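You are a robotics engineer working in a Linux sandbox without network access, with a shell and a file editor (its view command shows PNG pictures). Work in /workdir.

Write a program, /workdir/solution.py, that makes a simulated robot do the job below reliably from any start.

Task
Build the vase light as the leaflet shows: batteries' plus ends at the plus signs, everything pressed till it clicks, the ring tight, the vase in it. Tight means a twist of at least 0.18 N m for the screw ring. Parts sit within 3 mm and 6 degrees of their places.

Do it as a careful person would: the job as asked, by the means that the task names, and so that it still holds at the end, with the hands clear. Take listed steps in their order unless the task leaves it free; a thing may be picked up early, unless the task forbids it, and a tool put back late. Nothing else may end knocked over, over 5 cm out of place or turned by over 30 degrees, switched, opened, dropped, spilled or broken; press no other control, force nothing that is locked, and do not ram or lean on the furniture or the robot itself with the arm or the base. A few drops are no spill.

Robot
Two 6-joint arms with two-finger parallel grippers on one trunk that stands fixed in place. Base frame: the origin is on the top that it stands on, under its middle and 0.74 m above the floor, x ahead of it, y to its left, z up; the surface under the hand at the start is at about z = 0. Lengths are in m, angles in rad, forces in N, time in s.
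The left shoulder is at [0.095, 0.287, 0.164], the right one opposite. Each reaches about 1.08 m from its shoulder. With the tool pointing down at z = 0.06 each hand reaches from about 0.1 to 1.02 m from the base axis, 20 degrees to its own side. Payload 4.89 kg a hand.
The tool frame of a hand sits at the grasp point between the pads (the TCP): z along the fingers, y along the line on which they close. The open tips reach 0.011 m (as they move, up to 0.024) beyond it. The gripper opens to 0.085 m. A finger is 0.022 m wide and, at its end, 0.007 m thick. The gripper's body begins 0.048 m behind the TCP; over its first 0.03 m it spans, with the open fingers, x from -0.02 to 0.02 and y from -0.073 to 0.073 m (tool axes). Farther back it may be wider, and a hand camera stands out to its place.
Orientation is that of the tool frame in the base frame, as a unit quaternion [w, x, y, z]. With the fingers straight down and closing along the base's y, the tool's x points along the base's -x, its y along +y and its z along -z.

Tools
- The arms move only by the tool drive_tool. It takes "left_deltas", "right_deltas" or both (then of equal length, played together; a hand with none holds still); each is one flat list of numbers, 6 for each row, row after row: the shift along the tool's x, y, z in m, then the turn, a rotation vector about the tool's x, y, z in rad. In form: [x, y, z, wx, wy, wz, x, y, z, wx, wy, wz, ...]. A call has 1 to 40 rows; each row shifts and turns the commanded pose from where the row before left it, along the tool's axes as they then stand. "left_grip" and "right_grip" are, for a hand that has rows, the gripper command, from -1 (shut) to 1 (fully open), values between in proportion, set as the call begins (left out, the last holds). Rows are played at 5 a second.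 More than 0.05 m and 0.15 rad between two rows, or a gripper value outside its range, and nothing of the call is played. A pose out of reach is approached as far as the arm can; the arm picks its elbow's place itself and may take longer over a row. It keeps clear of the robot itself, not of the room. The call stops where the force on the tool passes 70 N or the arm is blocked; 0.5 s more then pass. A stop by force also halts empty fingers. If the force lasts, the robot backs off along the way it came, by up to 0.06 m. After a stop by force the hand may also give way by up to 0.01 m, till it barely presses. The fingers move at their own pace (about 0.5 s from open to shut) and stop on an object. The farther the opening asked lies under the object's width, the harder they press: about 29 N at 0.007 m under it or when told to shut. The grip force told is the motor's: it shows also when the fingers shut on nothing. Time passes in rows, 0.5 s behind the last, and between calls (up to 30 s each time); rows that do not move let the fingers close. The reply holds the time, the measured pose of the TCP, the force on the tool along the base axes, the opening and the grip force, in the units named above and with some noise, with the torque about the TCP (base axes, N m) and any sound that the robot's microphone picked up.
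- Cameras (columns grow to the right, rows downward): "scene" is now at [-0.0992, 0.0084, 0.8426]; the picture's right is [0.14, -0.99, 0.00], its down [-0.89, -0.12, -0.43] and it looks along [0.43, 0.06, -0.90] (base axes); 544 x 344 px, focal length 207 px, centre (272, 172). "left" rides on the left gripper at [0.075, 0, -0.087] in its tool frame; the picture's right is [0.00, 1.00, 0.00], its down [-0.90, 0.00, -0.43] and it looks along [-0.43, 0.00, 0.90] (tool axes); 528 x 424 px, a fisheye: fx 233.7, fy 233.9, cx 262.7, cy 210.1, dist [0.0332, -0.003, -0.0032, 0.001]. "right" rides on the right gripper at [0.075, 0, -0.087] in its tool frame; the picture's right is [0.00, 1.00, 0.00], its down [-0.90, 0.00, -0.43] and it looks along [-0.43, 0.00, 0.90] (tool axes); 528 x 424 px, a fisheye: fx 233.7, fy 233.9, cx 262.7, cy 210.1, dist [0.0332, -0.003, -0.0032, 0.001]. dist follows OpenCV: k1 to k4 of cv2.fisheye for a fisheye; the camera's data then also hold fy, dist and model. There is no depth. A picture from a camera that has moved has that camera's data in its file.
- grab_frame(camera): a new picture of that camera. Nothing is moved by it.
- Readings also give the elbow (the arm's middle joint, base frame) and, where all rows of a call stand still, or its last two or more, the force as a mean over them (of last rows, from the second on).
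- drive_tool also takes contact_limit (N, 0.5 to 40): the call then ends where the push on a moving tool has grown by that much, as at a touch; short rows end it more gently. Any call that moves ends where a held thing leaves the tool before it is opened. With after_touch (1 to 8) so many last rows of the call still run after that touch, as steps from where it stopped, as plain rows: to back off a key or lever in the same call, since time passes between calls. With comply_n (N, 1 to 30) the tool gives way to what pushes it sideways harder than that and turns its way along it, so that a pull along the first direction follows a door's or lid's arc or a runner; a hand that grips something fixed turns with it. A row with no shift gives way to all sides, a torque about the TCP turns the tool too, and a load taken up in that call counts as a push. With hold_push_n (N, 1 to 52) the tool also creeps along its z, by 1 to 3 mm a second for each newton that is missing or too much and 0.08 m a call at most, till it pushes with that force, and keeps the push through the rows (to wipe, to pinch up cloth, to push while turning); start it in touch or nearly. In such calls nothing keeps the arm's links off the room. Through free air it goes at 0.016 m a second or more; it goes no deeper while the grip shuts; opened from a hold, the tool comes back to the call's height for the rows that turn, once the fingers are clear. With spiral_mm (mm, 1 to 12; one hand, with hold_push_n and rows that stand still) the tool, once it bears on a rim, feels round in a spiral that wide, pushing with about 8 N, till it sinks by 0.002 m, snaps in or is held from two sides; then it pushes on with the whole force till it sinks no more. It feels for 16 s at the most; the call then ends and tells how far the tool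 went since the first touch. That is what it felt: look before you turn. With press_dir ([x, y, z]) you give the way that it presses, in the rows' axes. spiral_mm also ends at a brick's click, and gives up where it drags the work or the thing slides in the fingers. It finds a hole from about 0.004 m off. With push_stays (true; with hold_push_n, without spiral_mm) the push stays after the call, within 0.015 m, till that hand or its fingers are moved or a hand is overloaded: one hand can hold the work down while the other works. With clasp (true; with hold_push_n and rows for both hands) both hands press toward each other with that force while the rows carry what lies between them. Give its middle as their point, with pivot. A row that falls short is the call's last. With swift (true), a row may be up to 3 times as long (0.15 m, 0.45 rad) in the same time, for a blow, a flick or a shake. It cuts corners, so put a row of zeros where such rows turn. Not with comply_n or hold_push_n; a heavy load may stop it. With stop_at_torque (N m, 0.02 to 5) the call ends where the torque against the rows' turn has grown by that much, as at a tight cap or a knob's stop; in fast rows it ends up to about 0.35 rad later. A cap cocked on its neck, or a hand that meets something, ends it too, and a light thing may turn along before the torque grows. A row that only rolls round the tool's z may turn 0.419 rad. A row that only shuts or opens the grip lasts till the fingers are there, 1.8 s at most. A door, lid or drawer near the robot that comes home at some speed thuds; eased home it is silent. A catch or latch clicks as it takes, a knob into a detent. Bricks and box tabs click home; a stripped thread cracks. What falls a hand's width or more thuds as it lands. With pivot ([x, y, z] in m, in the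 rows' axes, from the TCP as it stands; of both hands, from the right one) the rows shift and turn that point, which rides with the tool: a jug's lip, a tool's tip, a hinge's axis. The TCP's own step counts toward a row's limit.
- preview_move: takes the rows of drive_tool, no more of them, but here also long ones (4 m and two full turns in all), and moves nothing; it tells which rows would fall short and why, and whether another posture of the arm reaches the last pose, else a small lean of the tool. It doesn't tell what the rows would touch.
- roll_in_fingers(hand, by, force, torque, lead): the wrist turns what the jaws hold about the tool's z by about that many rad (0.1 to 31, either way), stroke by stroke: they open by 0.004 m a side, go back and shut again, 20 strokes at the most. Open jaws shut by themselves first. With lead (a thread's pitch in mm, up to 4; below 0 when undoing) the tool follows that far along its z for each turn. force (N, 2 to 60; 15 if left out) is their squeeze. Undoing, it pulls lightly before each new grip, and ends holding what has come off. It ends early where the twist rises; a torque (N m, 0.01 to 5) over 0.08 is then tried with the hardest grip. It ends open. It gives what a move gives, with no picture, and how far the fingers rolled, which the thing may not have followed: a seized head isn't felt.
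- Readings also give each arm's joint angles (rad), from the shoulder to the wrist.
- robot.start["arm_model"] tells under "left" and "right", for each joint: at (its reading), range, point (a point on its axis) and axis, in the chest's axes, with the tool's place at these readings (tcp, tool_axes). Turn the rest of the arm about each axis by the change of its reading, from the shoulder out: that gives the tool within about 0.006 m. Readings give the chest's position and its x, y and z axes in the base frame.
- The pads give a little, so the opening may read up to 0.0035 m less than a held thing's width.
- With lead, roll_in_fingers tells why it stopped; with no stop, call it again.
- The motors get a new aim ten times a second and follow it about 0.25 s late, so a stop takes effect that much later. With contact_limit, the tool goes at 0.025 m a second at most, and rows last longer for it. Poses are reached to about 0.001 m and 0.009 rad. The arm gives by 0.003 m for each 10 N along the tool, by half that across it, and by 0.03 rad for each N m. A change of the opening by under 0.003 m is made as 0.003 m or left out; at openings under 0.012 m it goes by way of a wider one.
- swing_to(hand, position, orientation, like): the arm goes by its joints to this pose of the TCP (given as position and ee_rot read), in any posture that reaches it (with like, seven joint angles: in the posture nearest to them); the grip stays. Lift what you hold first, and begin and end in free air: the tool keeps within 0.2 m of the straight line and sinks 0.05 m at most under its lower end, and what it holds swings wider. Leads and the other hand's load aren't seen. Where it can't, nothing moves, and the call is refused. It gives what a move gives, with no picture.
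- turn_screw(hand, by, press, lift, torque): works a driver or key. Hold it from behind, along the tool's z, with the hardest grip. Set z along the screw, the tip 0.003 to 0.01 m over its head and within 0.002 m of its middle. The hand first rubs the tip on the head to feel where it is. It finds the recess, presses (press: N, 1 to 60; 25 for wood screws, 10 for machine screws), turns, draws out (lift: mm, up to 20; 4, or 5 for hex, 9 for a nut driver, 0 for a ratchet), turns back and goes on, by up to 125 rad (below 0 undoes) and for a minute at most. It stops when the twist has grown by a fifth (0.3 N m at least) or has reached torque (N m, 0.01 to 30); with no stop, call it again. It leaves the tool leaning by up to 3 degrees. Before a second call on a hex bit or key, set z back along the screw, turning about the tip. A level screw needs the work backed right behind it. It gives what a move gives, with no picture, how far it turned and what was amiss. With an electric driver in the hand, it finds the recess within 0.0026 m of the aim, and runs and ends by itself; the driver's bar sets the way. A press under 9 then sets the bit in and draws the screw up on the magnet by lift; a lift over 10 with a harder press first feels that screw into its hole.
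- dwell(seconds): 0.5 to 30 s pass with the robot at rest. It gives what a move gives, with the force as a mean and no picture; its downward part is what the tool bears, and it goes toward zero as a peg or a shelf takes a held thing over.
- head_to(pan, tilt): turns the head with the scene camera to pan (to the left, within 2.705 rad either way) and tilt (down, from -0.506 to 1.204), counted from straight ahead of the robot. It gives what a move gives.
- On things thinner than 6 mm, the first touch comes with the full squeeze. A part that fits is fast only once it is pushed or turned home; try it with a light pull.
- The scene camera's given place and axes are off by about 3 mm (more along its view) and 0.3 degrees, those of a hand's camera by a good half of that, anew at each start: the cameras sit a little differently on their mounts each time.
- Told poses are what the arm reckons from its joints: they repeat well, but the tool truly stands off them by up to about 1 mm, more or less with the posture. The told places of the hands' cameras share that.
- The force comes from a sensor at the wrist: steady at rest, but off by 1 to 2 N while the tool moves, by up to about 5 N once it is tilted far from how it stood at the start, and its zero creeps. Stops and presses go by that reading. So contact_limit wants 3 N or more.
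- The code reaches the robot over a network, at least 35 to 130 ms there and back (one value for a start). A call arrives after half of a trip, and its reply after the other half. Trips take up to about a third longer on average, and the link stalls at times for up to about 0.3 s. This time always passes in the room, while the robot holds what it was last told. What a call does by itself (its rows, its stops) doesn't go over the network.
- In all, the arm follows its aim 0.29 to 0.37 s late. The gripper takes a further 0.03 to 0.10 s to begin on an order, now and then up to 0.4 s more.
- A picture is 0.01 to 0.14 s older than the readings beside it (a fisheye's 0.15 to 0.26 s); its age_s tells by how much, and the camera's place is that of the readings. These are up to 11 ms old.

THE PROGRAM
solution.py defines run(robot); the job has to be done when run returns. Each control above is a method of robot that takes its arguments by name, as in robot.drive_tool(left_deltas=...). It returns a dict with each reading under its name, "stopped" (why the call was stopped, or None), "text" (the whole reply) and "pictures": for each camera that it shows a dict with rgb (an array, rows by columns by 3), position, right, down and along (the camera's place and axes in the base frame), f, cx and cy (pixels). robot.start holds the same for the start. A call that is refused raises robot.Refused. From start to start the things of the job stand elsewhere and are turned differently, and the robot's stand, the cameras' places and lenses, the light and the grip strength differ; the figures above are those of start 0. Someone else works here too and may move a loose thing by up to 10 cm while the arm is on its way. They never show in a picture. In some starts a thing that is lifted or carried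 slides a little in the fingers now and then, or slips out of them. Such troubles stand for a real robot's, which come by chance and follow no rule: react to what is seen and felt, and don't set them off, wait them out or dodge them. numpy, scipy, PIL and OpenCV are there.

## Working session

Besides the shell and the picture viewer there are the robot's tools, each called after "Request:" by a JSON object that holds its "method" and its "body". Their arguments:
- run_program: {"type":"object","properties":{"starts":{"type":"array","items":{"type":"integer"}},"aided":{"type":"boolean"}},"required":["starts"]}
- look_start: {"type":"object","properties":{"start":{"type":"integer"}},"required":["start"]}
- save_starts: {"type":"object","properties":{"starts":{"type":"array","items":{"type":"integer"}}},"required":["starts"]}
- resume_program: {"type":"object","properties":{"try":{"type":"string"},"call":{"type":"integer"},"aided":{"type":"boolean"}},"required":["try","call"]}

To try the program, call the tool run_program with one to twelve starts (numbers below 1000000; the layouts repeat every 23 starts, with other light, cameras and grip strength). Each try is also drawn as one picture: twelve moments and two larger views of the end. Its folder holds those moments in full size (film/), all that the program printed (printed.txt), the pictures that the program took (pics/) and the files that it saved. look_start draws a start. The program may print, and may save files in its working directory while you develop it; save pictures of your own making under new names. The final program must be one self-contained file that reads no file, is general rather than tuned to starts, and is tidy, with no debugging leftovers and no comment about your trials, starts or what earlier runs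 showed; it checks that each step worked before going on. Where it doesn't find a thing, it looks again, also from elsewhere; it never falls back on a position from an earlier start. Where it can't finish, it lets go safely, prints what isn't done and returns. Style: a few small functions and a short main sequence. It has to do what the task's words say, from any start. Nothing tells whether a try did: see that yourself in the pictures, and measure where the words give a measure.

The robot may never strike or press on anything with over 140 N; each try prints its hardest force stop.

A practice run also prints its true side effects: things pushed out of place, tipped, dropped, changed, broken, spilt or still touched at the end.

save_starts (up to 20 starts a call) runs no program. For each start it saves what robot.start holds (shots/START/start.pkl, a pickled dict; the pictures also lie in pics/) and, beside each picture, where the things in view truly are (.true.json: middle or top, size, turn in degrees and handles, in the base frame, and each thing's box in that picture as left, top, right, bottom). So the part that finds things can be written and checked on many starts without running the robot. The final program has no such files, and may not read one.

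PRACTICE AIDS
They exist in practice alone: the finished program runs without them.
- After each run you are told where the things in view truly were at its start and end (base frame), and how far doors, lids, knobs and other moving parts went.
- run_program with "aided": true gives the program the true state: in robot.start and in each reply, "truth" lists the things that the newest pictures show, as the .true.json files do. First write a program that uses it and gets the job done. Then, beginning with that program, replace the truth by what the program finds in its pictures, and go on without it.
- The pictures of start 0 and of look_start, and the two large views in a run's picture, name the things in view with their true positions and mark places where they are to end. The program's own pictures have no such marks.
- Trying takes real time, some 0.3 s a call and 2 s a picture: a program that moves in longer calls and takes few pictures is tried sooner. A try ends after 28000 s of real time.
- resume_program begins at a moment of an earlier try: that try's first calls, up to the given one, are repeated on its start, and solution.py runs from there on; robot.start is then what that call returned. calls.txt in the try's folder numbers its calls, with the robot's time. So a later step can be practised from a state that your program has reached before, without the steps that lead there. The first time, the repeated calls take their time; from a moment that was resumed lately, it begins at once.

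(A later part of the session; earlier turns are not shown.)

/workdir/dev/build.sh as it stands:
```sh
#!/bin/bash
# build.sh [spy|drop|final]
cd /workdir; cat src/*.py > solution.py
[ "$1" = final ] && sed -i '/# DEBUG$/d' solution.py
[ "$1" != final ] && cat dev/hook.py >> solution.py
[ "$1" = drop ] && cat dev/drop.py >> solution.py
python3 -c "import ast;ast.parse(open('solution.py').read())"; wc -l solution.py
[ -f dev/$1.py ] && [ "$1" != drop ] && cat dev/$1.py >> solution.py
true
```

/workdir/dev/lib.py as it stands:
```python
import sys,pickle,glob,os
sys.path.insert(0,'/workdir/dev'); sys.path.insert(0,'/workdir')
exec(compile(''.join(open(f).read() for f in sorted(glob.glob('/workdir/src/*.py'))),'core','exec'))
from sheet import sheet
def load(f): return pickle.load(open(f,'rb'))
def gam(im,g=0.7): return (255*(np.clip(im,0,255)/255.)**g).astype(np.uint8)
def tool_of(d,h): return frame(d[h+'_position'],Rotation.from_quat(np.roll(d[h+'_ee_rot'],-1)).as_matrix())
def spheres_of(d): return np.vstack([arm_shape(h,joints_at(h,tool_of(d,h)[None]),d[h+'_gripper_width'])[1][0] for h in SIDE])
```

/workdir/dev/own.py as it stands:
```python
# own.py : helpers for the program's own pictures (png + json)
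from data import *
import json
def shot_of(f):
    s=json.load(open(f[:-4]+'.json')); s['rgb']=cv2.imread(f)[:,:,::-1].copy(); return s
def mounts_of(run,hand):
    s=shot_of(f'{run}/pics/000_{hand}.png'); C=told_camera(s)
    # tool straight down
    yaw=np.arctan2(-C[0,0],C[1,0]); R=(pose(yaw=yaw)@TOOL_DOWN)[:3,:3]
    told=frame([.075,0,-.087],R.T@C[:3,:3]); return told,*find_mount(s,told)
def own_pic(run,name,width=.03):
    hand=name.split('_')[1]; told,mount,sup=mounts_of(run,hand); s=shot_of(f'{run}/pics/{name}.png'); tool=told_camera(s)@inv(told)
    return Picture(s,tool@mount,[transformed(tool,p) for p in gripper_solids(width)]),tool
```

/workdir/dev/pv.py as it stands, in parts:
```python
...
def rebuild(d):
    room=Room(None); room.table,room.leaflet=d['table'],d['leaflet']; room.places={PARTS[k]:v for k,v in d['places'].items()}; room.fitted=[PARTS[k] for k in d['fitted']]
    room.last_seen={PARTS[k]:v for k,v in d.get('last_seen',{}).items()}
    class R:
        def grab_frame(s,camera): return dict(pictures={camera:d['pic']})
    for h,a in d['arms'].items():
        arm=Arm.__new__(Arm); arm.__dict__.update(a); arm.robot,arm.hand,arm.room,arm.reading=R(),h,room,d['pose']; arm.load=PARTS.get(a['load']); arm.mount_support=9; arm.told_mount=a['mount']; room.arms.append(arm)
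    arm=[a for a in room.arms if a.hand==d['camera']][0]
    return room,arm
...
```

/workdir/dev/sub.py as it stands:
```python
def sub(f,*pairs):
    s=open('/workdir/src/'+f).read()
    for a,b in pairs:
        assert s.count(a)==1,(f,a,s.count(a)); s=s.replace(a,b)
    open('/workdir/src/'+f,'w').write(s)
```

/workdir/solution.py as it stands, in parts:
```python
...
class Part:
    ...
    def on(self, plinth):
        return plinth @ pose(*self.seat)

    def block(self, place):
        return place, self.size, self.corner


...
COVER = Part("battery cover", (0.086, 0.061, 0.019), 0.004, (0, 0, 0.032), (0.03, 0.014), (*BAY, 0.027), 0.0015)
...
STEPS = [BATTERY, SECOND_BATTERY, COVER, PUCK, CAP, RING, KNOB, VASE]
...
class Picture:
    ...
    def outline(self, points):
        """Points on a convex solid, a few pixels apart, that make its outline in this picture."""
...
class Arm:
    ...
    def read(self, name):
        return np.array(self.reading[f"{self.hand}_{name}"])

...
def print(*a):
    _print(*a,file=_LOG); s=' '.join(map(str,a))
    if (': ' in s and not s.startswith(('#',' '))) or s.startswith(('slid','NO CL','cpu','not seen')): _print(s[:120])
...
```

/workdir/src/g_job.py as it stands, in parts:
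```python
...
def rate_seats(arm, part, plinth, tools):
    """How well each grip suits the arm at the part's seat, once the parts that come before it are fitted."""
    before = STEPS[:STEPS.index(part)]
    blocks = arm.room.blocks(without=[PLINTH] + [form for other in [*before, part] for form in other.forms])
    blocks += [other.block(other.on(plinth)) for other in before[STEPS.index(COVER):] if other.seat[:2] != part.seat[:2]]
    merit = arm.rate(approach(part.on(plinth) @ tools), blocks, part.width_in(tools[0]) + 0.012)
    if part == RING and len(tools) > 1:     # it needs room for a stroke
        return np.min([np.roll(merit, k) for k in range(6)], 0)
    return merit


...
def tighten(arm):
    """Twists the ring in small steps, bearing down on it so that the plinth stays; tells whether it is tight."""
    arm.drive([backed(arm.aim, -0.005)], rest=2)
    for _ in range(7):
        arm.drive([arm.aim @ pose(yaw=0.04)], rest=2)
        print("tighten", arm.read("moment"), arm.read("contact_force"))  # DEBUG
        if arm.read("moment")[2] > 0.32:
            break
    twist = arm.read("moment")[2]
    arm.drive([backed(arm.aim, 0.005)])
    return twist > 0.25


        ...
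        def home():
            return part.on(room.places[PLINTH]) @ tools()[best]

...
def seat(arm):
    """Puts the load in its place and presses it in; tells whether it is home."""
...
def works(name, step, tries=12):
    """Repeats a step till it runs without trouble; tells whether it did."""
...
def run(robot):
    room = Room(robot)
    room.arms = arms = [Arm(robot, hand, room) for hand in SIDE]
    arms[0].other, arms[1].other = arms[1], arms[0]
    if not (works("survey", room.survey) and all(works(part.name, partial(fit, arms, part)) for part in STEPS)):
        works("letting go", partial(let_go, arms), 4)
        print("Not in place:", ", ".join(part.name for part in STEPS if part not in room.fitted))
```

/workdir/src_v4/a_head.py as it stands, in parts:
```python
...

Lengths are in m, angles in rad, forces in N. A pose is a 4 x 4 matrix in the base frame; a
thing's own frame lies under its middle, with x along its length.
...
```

```bash
cd /workdir/dev; export OMP_NUM_THREADS=1 OPENBLAS_NUM_THREADS=1; python3 - <<'E'
from sub import sub
sub('g_job.py',
('''    blocks += [other.block(other.on(plinth)) for other in before[STEPS.index(COVER):] if other.seat[:2] != part.seat[:2]]
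''','''    blocks += [other.block(other.on(plinth)) for other in before
               if other.kind != "battery" and other.seat[:2] != part.seat[:2]]
'''),
('''    if not (works("survey", room.survey) and all(works(part.name, partial(fit, arms, part)) for part in STEPS)):
        works(''','''    if works("survey", room.survey) and all(works(part.name, partial(fit, arms, part)) for part in STEPS):
        print("The vase light is built.")
    else:
        works('''))
sub('a_head.py',
('''Lengths are in m,''','''The hands' cameras find each part by its colours and its outline. The arm that gets at it takes it, feels it
into its place and presses or screws it home. A part that was moved or has fallen is looked for anew.

Lengths are in m,'''))
E
sed -i 's/return told,\*find_mount(s,told)/return told,*find_mount(s,told)[::-1]/' own.py; sed -i 's/mount_support/mount_sure/' pv.py; cd ..; bash dev/build.sh spy; bash dev/allfake.sh | cut -c1-200; bash dev/build.sh final; grep -n "DEBUG\|print(" solution.py; tail -42 solution.py
```

```text
1605 solution.py
0 cpu 2 t 287  l:bat l:bat l:cov l:puc l:cap l:rin r:kno r:vas []
1 cpu 3 t 306  l:bat l:bat l:cov l:puc l:cap l:rin/0.2 l:rin l:kno r:vas []
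2 cpu 10 t 333  r:bat r:bat r:cov r:puc l:cap/0.5 l:cap l:rin l:kno l:vas []
3 cpu 2 t 298  l:bat l:bat l:cov/0.2 l:cov l:puc l:cap l:rin l:kno l:vas []
4 cpu 4 t 311  r:bat r:bat l:cov/0.5 r:cov r:puc r:cap r:rin r:kno r:vas []
5 cpu 7 t 377  l:bat r:bat l:bat l:cov/0.2 l:cov r:puc r:cap r:rin l:kno/0.2 l:kno l:vas []
6 cpu 33 t 439  r:pli (0.04,9) l:bat l:bat r:bat l:cov/0.4 l:cov r:puc r:cap/0.4 r:cap r:rin l:kno r:kno r:vas []
7 cpu 21 t 425  r:pli (0.04,-26) l:bat r:bat l:bat r:bat l:cov r:cov r:puc r:cap r:rin l:kno l:vas []
8 cpu 6 t 304  l:bat l:bat l:cov l:puc l:cap l:rin r:kno r:vas []
9 cpu 12 t 367  l:bat l:bat l:cov r:puc l:puc l:cap r:rin l:rin l:kno l:vas []
10 cpu 15 t 381  l:bat l:bat l:cov l:puc r:cap/0.2 r:cap r:rin/0.2 r:rin l:kno/0.2 l:kno l:vas []
11 cpu 13 t 353  r:bat r:bat r:cov/0.4 l:cov l:puc l:cap l:rin/0.2 l:rin l:kno l:vas []
12 cpu 3 t 373  l:bat/0.2 l:bat l:bat/0.2 l:bat/0.2 l:bat l:cov l:puc l:cap/0.2 r:cap r:rin l:kno r:vas []
13 cpu 2 t 269  l:bat l:bat l:cov r:puc r:cap r:rin l:kno r:vas []
14 cpu 8 t 285  l:bat l:bat r:cov r:puc r:cap r:rin l:kno l:vas []
15 cpu 2 t 302  l:bat l:bat l:cov r:puc l:cap r:rin l:kno l:vas []
16 cpu 8 t 311  l:bat l:bat l:cov l:puc l:cap/0.2 r:cap r:rin r:kno r:vas []
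17 cpu 27 t 331  r:pli (0.03,19) l:bat l:bat l:cov r:puc r:cap r:rin l:kno r:kno r:vas []
18 cpu 28 t 406  l:bat r:bat l:bat r:bat l:cov r:cov r:puc r:cap r:rin l:kno r:kno r:vas []
19 cpu 5 t 332  l:bat l:bat r:cov r:puc r:cap l:rin r:kno r:vas []
20 cpu 6 t 364  l:bat r:bat l:bat l:cov l:puc l:cap r:rin/0.2 r:rin l:kno l:vas []
21 cpu 17 t 366  l:pli (0.01,26) l:bat l:bat l:cov r:puc l:puc l:cap r:rin/0.2 l:rin l:kno l:vas []
22 cpu 4 t 302  l:bat l:bat r:cov r:puc r:cap l:rin l:kno l:vas []
1529 solution.py
1517:            print(f"{name}: {trouble}")
1526:        print("The vase light is built.")
1529:        print("Not in place:", ", ".join(part.name for part in STEPS if part not in room.fitted))
    room = arms[0].room
    if tried % 4 == 3:      # what was ruled out gets another chance
        room.snags.clear()
        room.barred.clear()
    back_off(arms)
    put_back(arms)
    if not fit_once(arms, part):
        raise Trouble("it is not home")
    room.places.pop(part, None)
    room.fitted.append(part)


def let_go(arms, tried):
    """Empties the hands, on a free place if there is one, else on what is under them."""
    back_off(arms)
    for arm in arms:
        if arm.load and tried > 1:
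            arm.lower(pose(z=-arm.aim[2, 3]) @ arm.aim, -UP)
            release(arm, HOVER)
    put_back(arms)


def works(name, step, tries=12):
    """Repeats a step till it runs without trouble; tells whether it did."""
    for tried in range(tries):
        try:
            step(tried)
            return True
        except Exception as trouble:
            print(f"{name}: {trouble}")
    return False


def run(robot):
    room = Room(robot)
    room.arms = arms = [Arm(robot, hand, room) for hand in SIDE]
    arms[0].other, arms[1].other = arms[1], arms[0]
    if works("survey", room.survey) and all(works(part.name, partial(fit, arms, part)) for part in STEPS):
        print("The vase light is built.")
    else:
        works("letting go", partial(let_go, arms), 4)
        print("Not in place:", ", ".join(part.name for part in STEPS if part not in room.fitted))
```

```bash
cd /workdir/dev; python3 - <<'E'
from sub import sub
sub('g_job.py',
('''    twist = arm.read("moment")[2]
''','''    twist = arm.read("moment")[2]
    print(f"The ring bears a twist of {twist:.2f} N m.")
'''))
E
cd ..; bash dev/build.sh final; cp solution.py /tmp/final_v4.py
```

```text
1530 solution.py
```

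Request:
{"method": "run_program", "body": {"starts": [312,313,314,315,316,317,318,319,320,321,322,323]}}

```text
start 312: the program ran to its end; ended at 434 s after 246 calls; force stops 0; side effects: vl cell0 on the floor; picture: runs/039_start312/film.png
truly, at the start (base frame, m): walnut plinth middle [0.356, 0.337, 0.021], turned -117.0 degrees; diffuser cap middle [0.16, 0.228, 0.008], turned -71.0 degrees; orange bud vase middle [0.242, 0.04, 0.058], turned 70.0 degrees; battery middle [0.61, 0.427, 0.015], turned -145.0 degrees; battery middle [0.573, 0.402, 0.015], turned -145.0 degrees; battery cover middle [0.347, 0.581, 0.01], turned -54.0 degrees; lamp puck middle [0.21, 0.262, 0.012], turned 140.0 degrees; screw ring middle [0.073, 0.169, 0.016], turned -25.0 degrees; dimmer knob middle [0.585, 0.555, 0.009], turned -80.0 degrees; leaflet middle [0.522, 0.027, 0.133], turned -121.0 degrees; cell holder middle [0.593, 0.415, 0.006], turned -145.0 degrees
truly, at the end (base frame, m): walnut plinth middle [0.356, 0.337, 0.021], turned -117.0 degrees; diffuser cap middle [0.16, 0.228, 0.008], turned -71.0 degrees; orange bud vase middle [0.242, 0.04, 0.058], turned 70.0 degrees; battery middle [0.573, 0.402, 0.015], turned -145.0 degrees; battery cover middle [0.347, 0.581, 0.01], turned -54.0 degrees; lamp puck middle [0.21, 0.262, 0.012], turned 140.0 degrees; screw ring middle [0.073, 0.169, 0.016], turned -25.0 degrees; dimmer knob middle [0.585, 0.555, 0.009], turned -80.0 degrees; corner post middle [-0.057, -0.106, 0.054], turned -135.0 degrees; corner post middle [-0.092, -0.141, 0.054], turned -135.0 degrees; dome nut middle [-0.107, -0.048, 0.009], turned -135.0 degrees; corner post middle [-0.127, -0.177, 0.054], turned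 -135.0 degrees; dome nut middle [-0.146, -0.087, 0.009], turned -135.0 degrees
first battery: the first battery is not in the fingers
first battery: the first battery is not seen
first battery: the first battery is not seen
first battery: the first battery is not seen
first battery: the first battery is not seen
first battery: the first battery is not seen
first battery: the first battery is not seen
first battery: the first battery is not seen
first battery: the first battery is not seen
first battery: the first battery is not seen
first battery: the first battery is not seen
first battery: the first battery is not seen
Not in place: first battery, second battery, battery cover, lamp puck, diffuser cap, screw ring, dimmer knob, vase

start 313: the program ran to its end; ended at 366 s after 205 calls; force stops 0; side effects: none; picture: runs/039_start313/film.png
truly, at the start (base frame, m): walnut plinth middle [0.347, 0.207, 0.021], turned -135.0 degrees; diffuser cap middle [0.203, 0.133, 0.008], turned -125.0 degrees; orange bud vase middle [0.071, 0.115, 0.058], turned 80.0 degrees; battery middle [0.668, 0.399, 0.015], turned -100.0 degrees; battery middle [0.66, 0.356, 0.015], turned -100.0 degrees; battery cover middle [0.257, 0.394, 0.01], turned 81.0 degrees; lamp puck middle [0.122, 0.02, 0.012], turned -137.0 degrees; screw ring middle [0.186, 0.31, 0.016], turned 128.0 degrees; dimmer knob middle [0.529, 0.596, 0.009], turned -16.0 degrees; leaflet middle [0.483, 0.002, 0.133], turned -140.0 degrees; cell holder middle [0.664, 0.379, 0.006], turned -100.0 degrees
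truly, at the end (base frame, m): walnut plinth middle [0.346, 0.207, 0.021], turned -135.0 degrees; orange bud vase middle [0.311, 0.155, 0.118], turned 79.0 degrees; battery cover middle [0.391, 0.235, 0.037], turned 45.0 degrees; screw ring middle [0.311, 0.154, 0.052], turned 149.0 degrees; dimmer knob middle [0.312, 0.224, 0.039], turned -91.0 degrees; leaflet middle [0.483, 0.002, 0.133], turned -140.0 degrees; corner post middle [-0.057, -0.106, 0.054], turned -135.0 degrees; corner post middle [-0.092, -0.141, 0.054], turned -135.0 degrees
The ring bears a twist of 0.46 N m.
The vase light is built.

start 314: the program ran to its end; ended at 417 s after 227 calls; force stops 0; side effects: none; picture: runs/039_start314/film.png
truly, at the start (base frame, m): walnut plinth middle [0.342, 0.338, 0.021], turned 148.0 degrees; diffuser cap middle [0.056, 0.103, 0.008], turned -130.0 degrees; orange bud vase middle [0.338, 0.107, 0.058], turned -160.0 degrees; battery middle [0.493, 0.432, 0.015], turned -96.0 degrees; battery middle [0.488, 0.388, 0.015], turned -96.0 degrees; battery cover middle [0.584, 0.51, 0.01], turned 57.0 degrees; lamp puck middle [0.252, 0.046, 0.012], turned 179.0 degrees; screw ring middle [0.171, 0.299, 0.016], turned 102.0 degrees; dimmer knob middle [0.437, 0.691, 0.009], turned 164.0 degrees; leaflet middle [0.482, 0.012, 0.133], turned -139.0 degrees; cell holder middle [0.491, 0.411, 0.006], turned -96.0 degrees
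truly, at the end (base frame, m): walnut plinth middle [0.342, 0.339, 0.021], turned 149.0 degrees; orange bud vase middle [0.284, 0.361, 0.118], turned -116.0 degrees; battery cover middle [0.38, 0.301, 0.037], turned 149.0 degrees; screw ring middle [0.283, 0.361, 0.052], turned -132.0 degrees; dimmer knob middle [0.351, 0.376, 0.039], turned 149.0 degrees; cell holder middle [0.491, 0.411, 0.006], turned -96.0 degrees; leaflet middle [0.482, 0.012, 0.133], turned -139.0 degrees
lamp puck: the left hand can't get over the place of the lamp puck
The ring bears a twist of 0.39 N m.
The vase light is built.

start 315: the program ran to its end; ended at 369 s after 219 calls; force stops 0; side effects: none; picture: runs/039_start315/film.png
truly, at the start (base frame, m): walnut plinth middle [0.306, 0.203, 0.021], turned -179.0 degrees; diffuser cap middle [0.311, 0.421, 0.008], turned -87.0 degrees; orange bud vase middle [0.158, 0.015, 0.058], turned 137.0 degrees; battery middle [0.597, 0.551, 0.015], turned -119.0 degrees; battery middle [0.576, 0.513, 0.015], turned -119.0 degrees; battery cover middle [0.503, 0.624, 0.01], turned 74.0 degrees; lamp puck middle [0.114, 0.124, 0.012], turned -139.0 degrees; screw ring middle [-0.015, 0.247, 0.016], turned 74.0 degrees; dimmer knob middle [0.436, 0.281, 0.009], turned -169.0 degrees; leaflet middle [0.516, 0.007, 0.133], turned -127.0 degrees; cell holder middle [0.587, 0.533, 0.006], turned -119.0 degrees
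truly, at the end (base frame, m): walnut plinth middle [0.306, 0.203, 0.021], turned -179.0 degrees; diffuser cap middle [0.243, 0.19, 0.05], turned 151.0 degrees; orange bud vase middle [0.243, 0.19, 0.118], turned 152.0 degrees; battery cover middle [0.358, 0.191, 0.037], turned 0.0 degrees; lamp puck middle [0.244, 0.19, 0.042], turned -75.0 degrees; screw ring middle [0.244, 0.19, 0.052], turned 179.0 degrees; dimmer knob middle [0.293, 0.238, 0.039], turned 120.0 degrees; leaflet middle [0.516, 0.007, 0.133], turned -127.0 degrees
The ring bears a twist of 0.32 N m.
The vase light is built.

start 316: the program ran to its end; ended at 532 s after 326 calls; force stops 0; side effects: none; picture: runs/039_start316/film.png
truly, at the start (base frame, m): walnut plinth middle [0.3, 0.429, 0.021], turned -95.0 degrees; diffuser cap middle [0.254, 0.23, 0.008], turned -14.0 degrees; orange bud vase middle [0.231, 0.101, 0.058], turned 38.0 degrees; battery middle [0.633, 0.516, 0.015], turned -141.0 degrees; battery middle [0.599, 0.488, 0.015], turned -141.0 degrees; battery cover middle [0.528, 0.612, 0.01], turned -14.0 degrees; lamp puck middle [0.126, 0.043, 0.012], turned 116.0 degrees; screw ring middle [0.152, 0.184, 0.016], turned 21.0 degrees; dimmer knob middle [0.657, 0.64, 0.009], turned -123.0 degrees; leaflet middle [0.521, 0.032, 0.133], turned -117.0 degrees; cell holder middle [0.617, 0.503, 0.006], turned -141.0 degrees
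truly, at the end (base frame, m): walnut plinth middle [0.31, 0.403, 0.021], turned -90.0 degrees; diffuser cap middle [0.322, 0.341, 0.05], turned -51.0 degrees; orange bud vase middle [0.231, 0.101, 0.058], turned 38.0 degrees; battery cover middle [0.322, 0.455, 0.037], turned 90.0 degrees; screw ring middle [0.322, 0.341, 0.052], turned -92.0 degrees; dimmer knob middle [0.635, 0.53, 0.018], turned -78.0 degrees; cell holder middle [0.624, 0.51, 0.006], turned -141.0 degrees; leaflet middle [0.521, 0.032, 0.133], turned -117.0 degrees
second battery: the second battery is not in the fingers
second battery: the second battery is not in the fingers
second battery: it is not home
lamp puck: the lamp puck is not in the fingers
The ring bears a twist of 0.28 N m.
dimmer knob: the dimmer knob is not in the fingers
dimmer knob: the fingers don't get down beside the dimmer knob
dimmer knob: the dimmer knob has fallen over
dimmer knob: the fingers don't get down beside the dimmer knob
dimmer knob: the fingers don't get down beside the dimmer knob
dimmer knob: no hand gets at the dimmer knob
dimmer knob: no hand gets at the dimmer knob
dimmer knob: the fingers don't get down beside the dimmer knob
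dimmer knob: the dimmer knob has fallen over
dimmer knob: the fingers don't get down beside the dimmer knob
dimmer knob: no hand gets at the dimmer knob
dimmer knob: the dimmer knob is not in the fingers
Not in place: dimmer knob, vase

start 317: the program ran to its end; ended at 579 s after 309 calls; force stops 0; side effects: none; picture: runs/039_start317/film.png
truly, at the start (base frame, m): walnut plinth middle [0.259, 0.356, 0.021], turned -107.0 degrees; diffuser cap middle [0.351, 0.163, 0.008], turned 97.0 degrees; orange bud vase middle [0.173, 0.017, 0.058], turned 52.0 degrees; battery middle [0.606, 0.542, 0.015], turned -113.0 degrees; battery middle [0.589, 0.501, 0.015], turned -113.0 degrees; battery cover middle [0.522, 0.33, 0.01], turned -157.0 degrees; lamp puck middle [0.176, 0.123, 0.012], turned -70.0 degrees; screw ring middle [0.039, 0.206, 0.016], turned 39.0 degrees; dimmer knob middle [0.624, 0.407, 0.009], turned 28.0 degrees; leaflet middle [0.455, -0.018, 0.133], turned -138.0 degrees; cell holder middle [0.598, 0.523, 0.006], turned -113.0 degrees
truly, at the end (base frame, m): walnut plinth middle [0.259, 0.357, 0.021], turned -108.0 degrees; diffuser cap middle [0.251, 0.295, 0.049], turned 79.0 degrees; orange bud vase middle [0.251, 0.294, 0.118], turned 109.0 degrees; battery cover middle [0.286, 0.403, 0.037], turned 72.0 degrees; screw ring middle [0.251, 0.294, 0.052], turned -63.0 degrees; dimmer knob middle [0.221, 0.357, 0.039], turned 39.0 degrees; leaflet middle [0.455, -0.018, 0.133], turned -138.0 degrees
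The ring bears a twist of 0.34 N m.
The vase light is built.

start 318: the program ran to its end; ended at 394 s after 208 calls; force stops 0; side effects: none; picture: runs/039_start318/film.png
truly, at the start (base frame, m): walnut plinth middle [0.208, 0.08, 0.021], turned 113.0 degrees; diffuser cap middle [0.239, -0.114, 0.008], turned 129.0 degrees; orange bud vase middle [0.42, -0.279, 0.058], turned 139.0 degrees; battery middle [0.467, 0.266, 0.015], turned -101.0 degrees; battery middle [0.459, 0.223, 0.015], turned -101.0 degrees; battery cover middle [0.273, 0.355, 0.01], turned 169.0 degrees; lamp puck middle [0.314, -0.152, 0.012], turned -64.0 degrees; screw ring middle [0.273, -0.344, 0.016], turned -76.0 degrees; dimmer knob middle [0.173, 0.267, 0.009], turned 1.0 degrees; leaflet middle [0.623, -0.159, 0.133], turned -88.0 degrees; cell holder middle [0.463, 0.246, 0.006], turned -101.0 degrees
truly, at the end (base frame, m): walnut plinth middle [0.207, 0.082, 0.021], turned 113.0 degrees; diffuser cap middle [0.173, 0.135, 0.05], turned -179.0 degrees; orange bud vase middle [0.173, 0.135, 0.118], turned -108.0 degrees; battery cover middle [0.216, 0.029, 0.037], turned 112.0 degrees; screw ring middle [0.173, 0.135, 0.052], turned 163.0 degrees; dimmer knob middle [0.236, 0.107, 0.039], turned -67.0 degrees; cell holder middle [0.463, 0.246, 0.006], turned -101.0 degrees
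The ring bears a twist of 0.40 N m.
The vase light is built.

start 319: the program ran to its end; ended at 429 s after 225 calls; force stops 0; side effects: none; picture: runs/039_start319/film.png
truly, at the start (base frame, m): walnut plinth middle [0.322, 0.316, 0.021], turned -68.0 degrees; diffuser cap middle [0.311, 0.117, 0.008], turned -172.0 degrees; orange bud vase middle [0.244, 0.174, 0.058], turned 128.0 degrees; battery middle [0.595, 0.42, 0.015], turned -145.0 degrees; battery middle [0.559, 0.395, 0.015], turned -145.0 degrees; battery cover middle [0.433, 0.446, 0.01], turned -85.0 degrees; lamp puck middle [0.012, 0.124, 0.012], turned 45.0 degrees; screw ring middle [0.142, 0.289, 0.016], turned -64.0 degrees; dimmer knob middle [0.475, 0.243, 0.009], turned 170.0 degrees; leaflet middle [0.451, 0.004, 0.133], turned -128.0 degrees; cell holder middle [0.578, 0.408, 0.006], turned -145.0 degrees
truly, at the end (base frame, m): walnut plinth middle [0.321, 0.317, 0.021], turned -69.0 degrees; orange bud vase middle [0.355, 0.264, 0.118], turned 119.0 degrees; battery cover middle [0.314, 0.369, 0.037], turned -69.0 degrees; screw ring middle [0.355, 0.263, 0.052], turned -23.0 degrees; dimmer knob middle [0.292, 0.292, 0.039], turned 147.0 degrees; leaflet middle [0.451, 0.004, 0.133], turned -128.0 degrees; corner post middle [-0.057, -0.106, 0.054], turned -135.0 degrees; corner post middle [-0.092, -0.141, 0.054], turned -135.0 degrees; cell holder middle [0.578, 0.408, 0.006], turned -145.0 degrees; corner post middle [-0.127, -0.177, 0.054], turned -135.0 degrees; lantern roof middle [-0.042, -0.269, 0.028], turned -135.0 degrees; post holder middle [-0.11, -0.159, 0.012], turned -135.0 degrees
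The ring bears a twist of 0.51 N m.
The vase light is built.

start 320: the program ran to its end; ended at 531 s after 275 calls; force stops 0; side effects: none; picture: runs/039_start320/film.png
truly, at the start (base frame, m): walnut plinth middle [0.343, 0.579, 0.021], turned 46.0 degrees; diffuser cap middle [0.308, 0.068, 0.008], turned 81.0 degrees; orange bud vase middle [0.273, 0.3, 0.058], turned -77.0 degrees; battery middle [0.237, 0.775, 0.015], turned -87.0 degrees; battery middle [0.239, 0.731, 0.015], turned -87.0 degrees; battery cover middle [0.345, 0.891, 0.01], turned -117.0 degrees; lamp puck middle [0.248, 0.411, 0.012], turned -176.0 degrees; screw ring middle [0.085, 0.281, 0.016], turned 2.0 degrees; dimmer knob middle [0.142, 0.739, 0.009], turned 91.0 degrees; corner post middle [0.285, -0.065, 0.054], turned -90.0 degrees; corner post middle [0.285, -0.115, 0.054], turned -90.0 degrees; corner post middle [0.285, -0.165, 0.054], turned -90.0 degrees; cell holder middle [0.238, 0.754, 0.006], turned -87.0 degrees; dome nut middle [0.208, -0.06, 0.009], turned -90.0 degrees; post holder middle [0.285, -0.14, 0.012], turned -90.0 degrees; lantern roof middle [0.41, -0.17, 0.028], turned -90.0 degrees
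truly, at the end (base frame, m): walnut plinth middle [0.349, 0.613, 0.021], turned 65.0 degrees; orange bud vase middle [0.364, 0.674, 0.118], turned -43.0 degrees; battery cover middle [0.316, 0.571, 0.037], turned -116.0 degrees; screw ring middle [0.365, 0.674, 0.052], turned 147.0 degrees; dimmer knob middle [0.387, 0.608, 0.039], turned -55.0 degrees; corner post middle [0.285, -0.065, 0.054], turned -90.0 degrees; corner post middle [0.285, -0.115, 0.054], turned -90.0 degrees; lantern roof middle [0.41, -0.17, 0.028], turned -90.0 degrees; corner post middle [0.285, -0.165, 0.054], turned -90.0 degrees; post holder middle [0.285, -0.14, 0.012], turned -90.0 degrees; corner post middle [0.285, -0.215, 0.054], turned -90.0 degrees; dome nut middle [0.208, -0.06, 0.009], turned -90.0 degrees; dome nut middle [0.208, -0.115, 0.009], turned -90.0 degrees; cell holder middle [0.238, 0.754, 0.006], turned -87.0 degrees; dome nut middle [0.208, -0.17, 0.009], turned -90.0 degrees; leaflet middle [0.592, 0.337, 0.133], turned -83.0 degrees
The ring bears a twist of 0.36 N m.
The vase light is built.

start 321: the program ran to its end; ended at 417 s after 225 calls; force stops 0; side effects: none; picture: runs/039_start321/film.png
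truly, at the start (base frame, m): walnut plinth middle [0.201, -0.025, 0.021], turned 169.0 degrees; diffuser cap middle [0.334, -0.366, 0.008], turned -78.0 degrees; orange bud vase middle [0.346, -0.201, 0.058], turned 5.0 degrees; battery middle [0.394, 0.236, 0.015], turned -119.0 degrees; battery middle [0.373, 0.198, 0.015], turned -119.0 degrees; battery cover middle [0.176, 0.292, 0.01], turned 130.0 degrees; lamp puck middle [0.096, -0.136, 0.012], turned -100.0 degrees; screw ring middle [0.231, -0.333, 0.016], turned -37.0 degrees; dimmer knob middle [0.3, 0.157, 0.009], turned 65.0 degrees; leaflet middle [0.611, -0.244, 0.133], turned -91.0 degrees; cell holder middle [0.384, 0.218, 0.006], turned -119.0 degrees
truly, at the end (base frame, m): walnut plinth middle [0.201, -0.024, 0.021], turned 169.0 degrees; diffuser cap middle [0.138, -0.023, 0.05], turned 1.0 degrees; orange bud vase middle [0.138, -0.023, 0.118], turned -36.0 degrees; battery cover middle [0.249, -0.046, 0.037], turned 168.0 degrees; screw ring middle [0.138, -0.024, 0.052], turned -104.0 degrees; dimmer knob middle [0.196, 0.014, 0.039], turned 22.0 degrees
The ring bears a twist of 0.38 N m.
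The vase light is built.

start 322: the program ran to its end; ended at 380 s after 199 calls; force stops 0; side effects: none; picture: runs/039_start322/film.png
truly, at the start (base frame, m): walnut plinth middle [0.187, 0.051, 0.021], turned 93.0 degrees; diffuser cap middle [0.28, -0.123, 0.008], turned -128.0 degrees; orange bud vase middle [0.368, -0.207, 0.058], turned -107.0 degrees; battery middle [0.446, 0.343, 0.015], turned -104.0 degrees; battery middle [0.436, 0.301, 0.015], turned -104.0 degrees; battery cover middle [0.319, 0.299, 0.01], turned 30.0 degrees; lamp puck middle [0.416, -0.083, 0.012], turned 98.0 degrees; screw ring middle [0.186, -0.12, 0.016], turned -94.0 degrees; dimmer knob middle [0.123, 0.259, 0.009], turned -167.0 degrees; cell holder middle [0.441, 0.323, 0.006], turned -104.0 degrees; leaflet middle [0.608, -0.11, 0.133], turned -94.0 degrees
truly, at the end (base frame, m): walnut plinth middle [0.186, 0.052, 0.021], turned 93.0 degrees; diffuser cap middle [0.171, 0.113, 0.05], turned -140.0 degrees; orange bud vase middle [0.172, 0.114, 0.118], turned -14.0 degrees; battery cover middle [0.177, 0.0, 0.037], turned 93.0 degrees; screw ring middle [0.171, 0.113, 0.052], turned -128.0 degrees; dimmer knob middle [0.222, 0.066, 0.039], turned -118.0 degrees
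The ring bears a twist of 0.35 N m.
The vase light is built.

start 323: the program ran to its end; ended at 392 s after 216 calls; force stops 0; side effects: none; picture: runs/039_start323/film.png
truly, at the start (base frame, m): walnut plinth middle [0.231, -0.169, 0.021], turned -40.0 degrees; diffuser cap middle [0.407, -0.24, 0.008], turned -170.0 degrees; orange bud vase middle [0.47, -0.402, 0.058], turned -171.0 degrees; battery middle [0.047, 0.104, 0.015], turned -54.0 degrees; battery middle [0.073, 0.069, 0.015], turned -54.0 degrees; battery cover middle [0.044, -0.232, 0.01], turned -5.0 degrees; lamp puck middle [0.379, -0.161, 0.012], turned -82.0 degrees; screw ring middle [0.277, -0.471, 0.016], turned -165.0 degrees; dimmer knob middle [0.189, 0.034, 0.009], turned 0.0 degrees; corner post middle [0.601, -0.552, 0.054], turned -45.0 degrees; dome nut middle [0.543, -0.603, 0.009], turned -45.0 degrees; corner post middle [0.636, -0.587, 0.054], turned -45.0 degrees; leaflet middle [0.505, 0.012, 0.133], turned -37.0 degrees; dome nut middle [0.582, -0.641, 0.009], turned -45.0 degrees; corner post middle [0.672, -0.622, 0.054], turned -45.0 degrees; dome nut middle [0.621, -0.68, 0.009], turned -45.0 degrees
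truly, at the end (base frame, m): walnut plinth middle [0.232, -0.17, 0.021], turned -41.0 degrees; diffuser cap middle [0.287, -0.201, 0.049], turned -180.0 degrees; orange bud vase middle [0.286, -0.2, 0.118], turned -167.0 degrees; battery cover middle [0.2, -0.127, 0.037], turned -41.0 degrees; screw ring middle [0.287, -0.201, 0.052], turned 2.0 degrees; dimmer knob middle [0.217, -0.205, 0.039], turned -55.0 degrees; leaflet middle [0.505, 0.012, 0.133], turned -37.0 degrees; cell holder middle [0.059, 0.088, 0.006], turned -54.0 degrees
The ring bears a twist of 0.65 N m.
The vase light is built.
```

```bash
cd /workdir; head -40 runs/039_start312/calls.txt | tr '\n' ';'; ls runs/039_start312/pics | grep png | head -20 | tr '\n' ' '; ls runs/039_start312/film; cat dev/pp.py
```

```text
1 1.8 s drive_tool;2 3.6 s drive_tool;3 3.7 s grab_frame;4 6.1 s drive_tool;5 6.3 s grab_frame;6 10.2 s drive_tool;7 12.7 s drive_tool;8 12.8 s grab_frame;9 15.4 s drive_tool;10 19.8 s drive_tool;11 19.9 s grab_frame;12 21.9 s drive_tool;13 22.0 s grab_frame;14 23.6 s drive_tool;15 24.9 s drive_tool;16 26.2 s drive_tool;17 29.4 s drive_tool;18 30.5 s drive_tool;19 32.3 s drive_tool;20 33.7 s drive_tool;21 35.9 s drive_tool;22 36.0 s grab_frame;23 37.8 s drive_tool;24 37.9 s grab_frame;25 40.3 s drive_tool;26 40.4 s grab_frame;27 43.8 s drive_tool;28 43.9 s grab_frame;29 46.6 s drive_tool;30 46.8 s grab_frame;31 50.1 s drive_tool;32 50.3 s grab_frame;33 53.6 s drive_tool;34 56.5 s drive_tool;35 56.6 s grab_frame;36 60.0 s drive_tool;37 62.9 s drive_tool;38 63.0 s grab_frame;39 65.5 s drive_tool;40 65.7 s grab_frame;000_left.png 000_right.png 000_scene.png 003_scene.png 005_left.png 009_right.png 013_left.png 016_left.png 027_left.png 029_left.png 031_left.png 034_left.png 036_left.png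 039_left.png 043_left.png 047_right.png 049_right.png 052_left.png 054_left.png 056_left.png 00_0s.png
01_22s.png
02_44s.png
03_71s.png
04_98s.png
05_124s.png
06_163s.png
07_191s.png
08_239s.png
09_303s.png
10_362s.png
11_434s.png
# pp.py run i j k ... : the program's own pictures (by index among png files), side by side
from data import *
import lib
ims=[]
for a in sys.argv[1:]:
    if not a.isdigit(): run_=glob.glob(f'/workdir/runs/*{a}')[-1]; files=sorted(glob.glob(run_+'/pics/*.png')); continue
    im=gam(cv2.imread(files[int(a)])); im=cv2.resize(im,(528,424)); cv2.putText(im,files[int(a)].split('/')[-1],(5,20),0,.6,(0,255,255),2); ims.append(im)
sheet('/tmp/a.png',ims,min(3,len(ims)))
```

View /workdir/runs/039_start312/film.png

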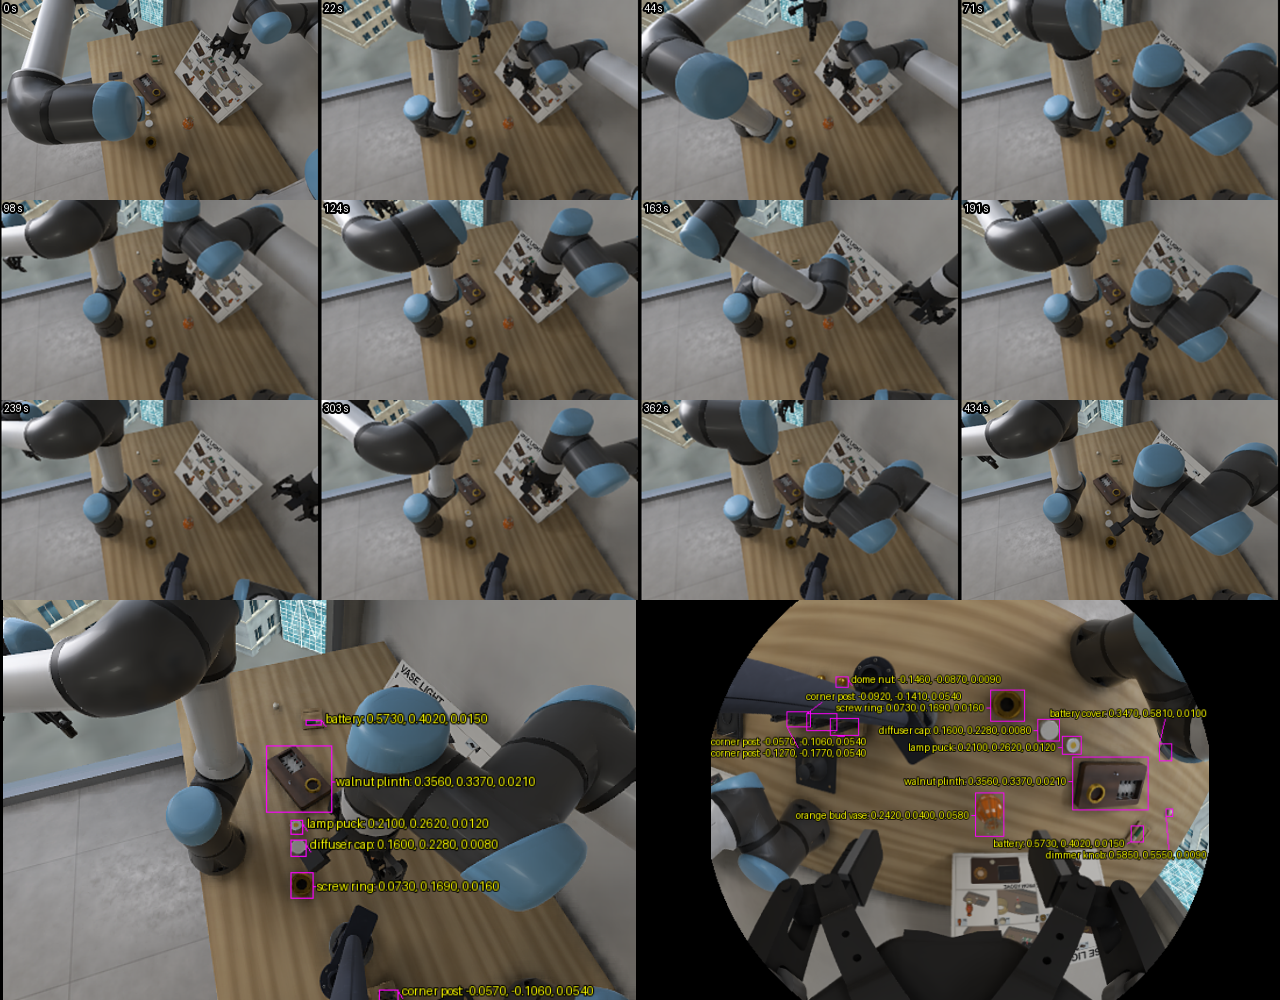

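```bash
cd /workdir; python3 dev/pp.py 039_start312 6 7 8 9 10 11
```

```text
(no output)
```

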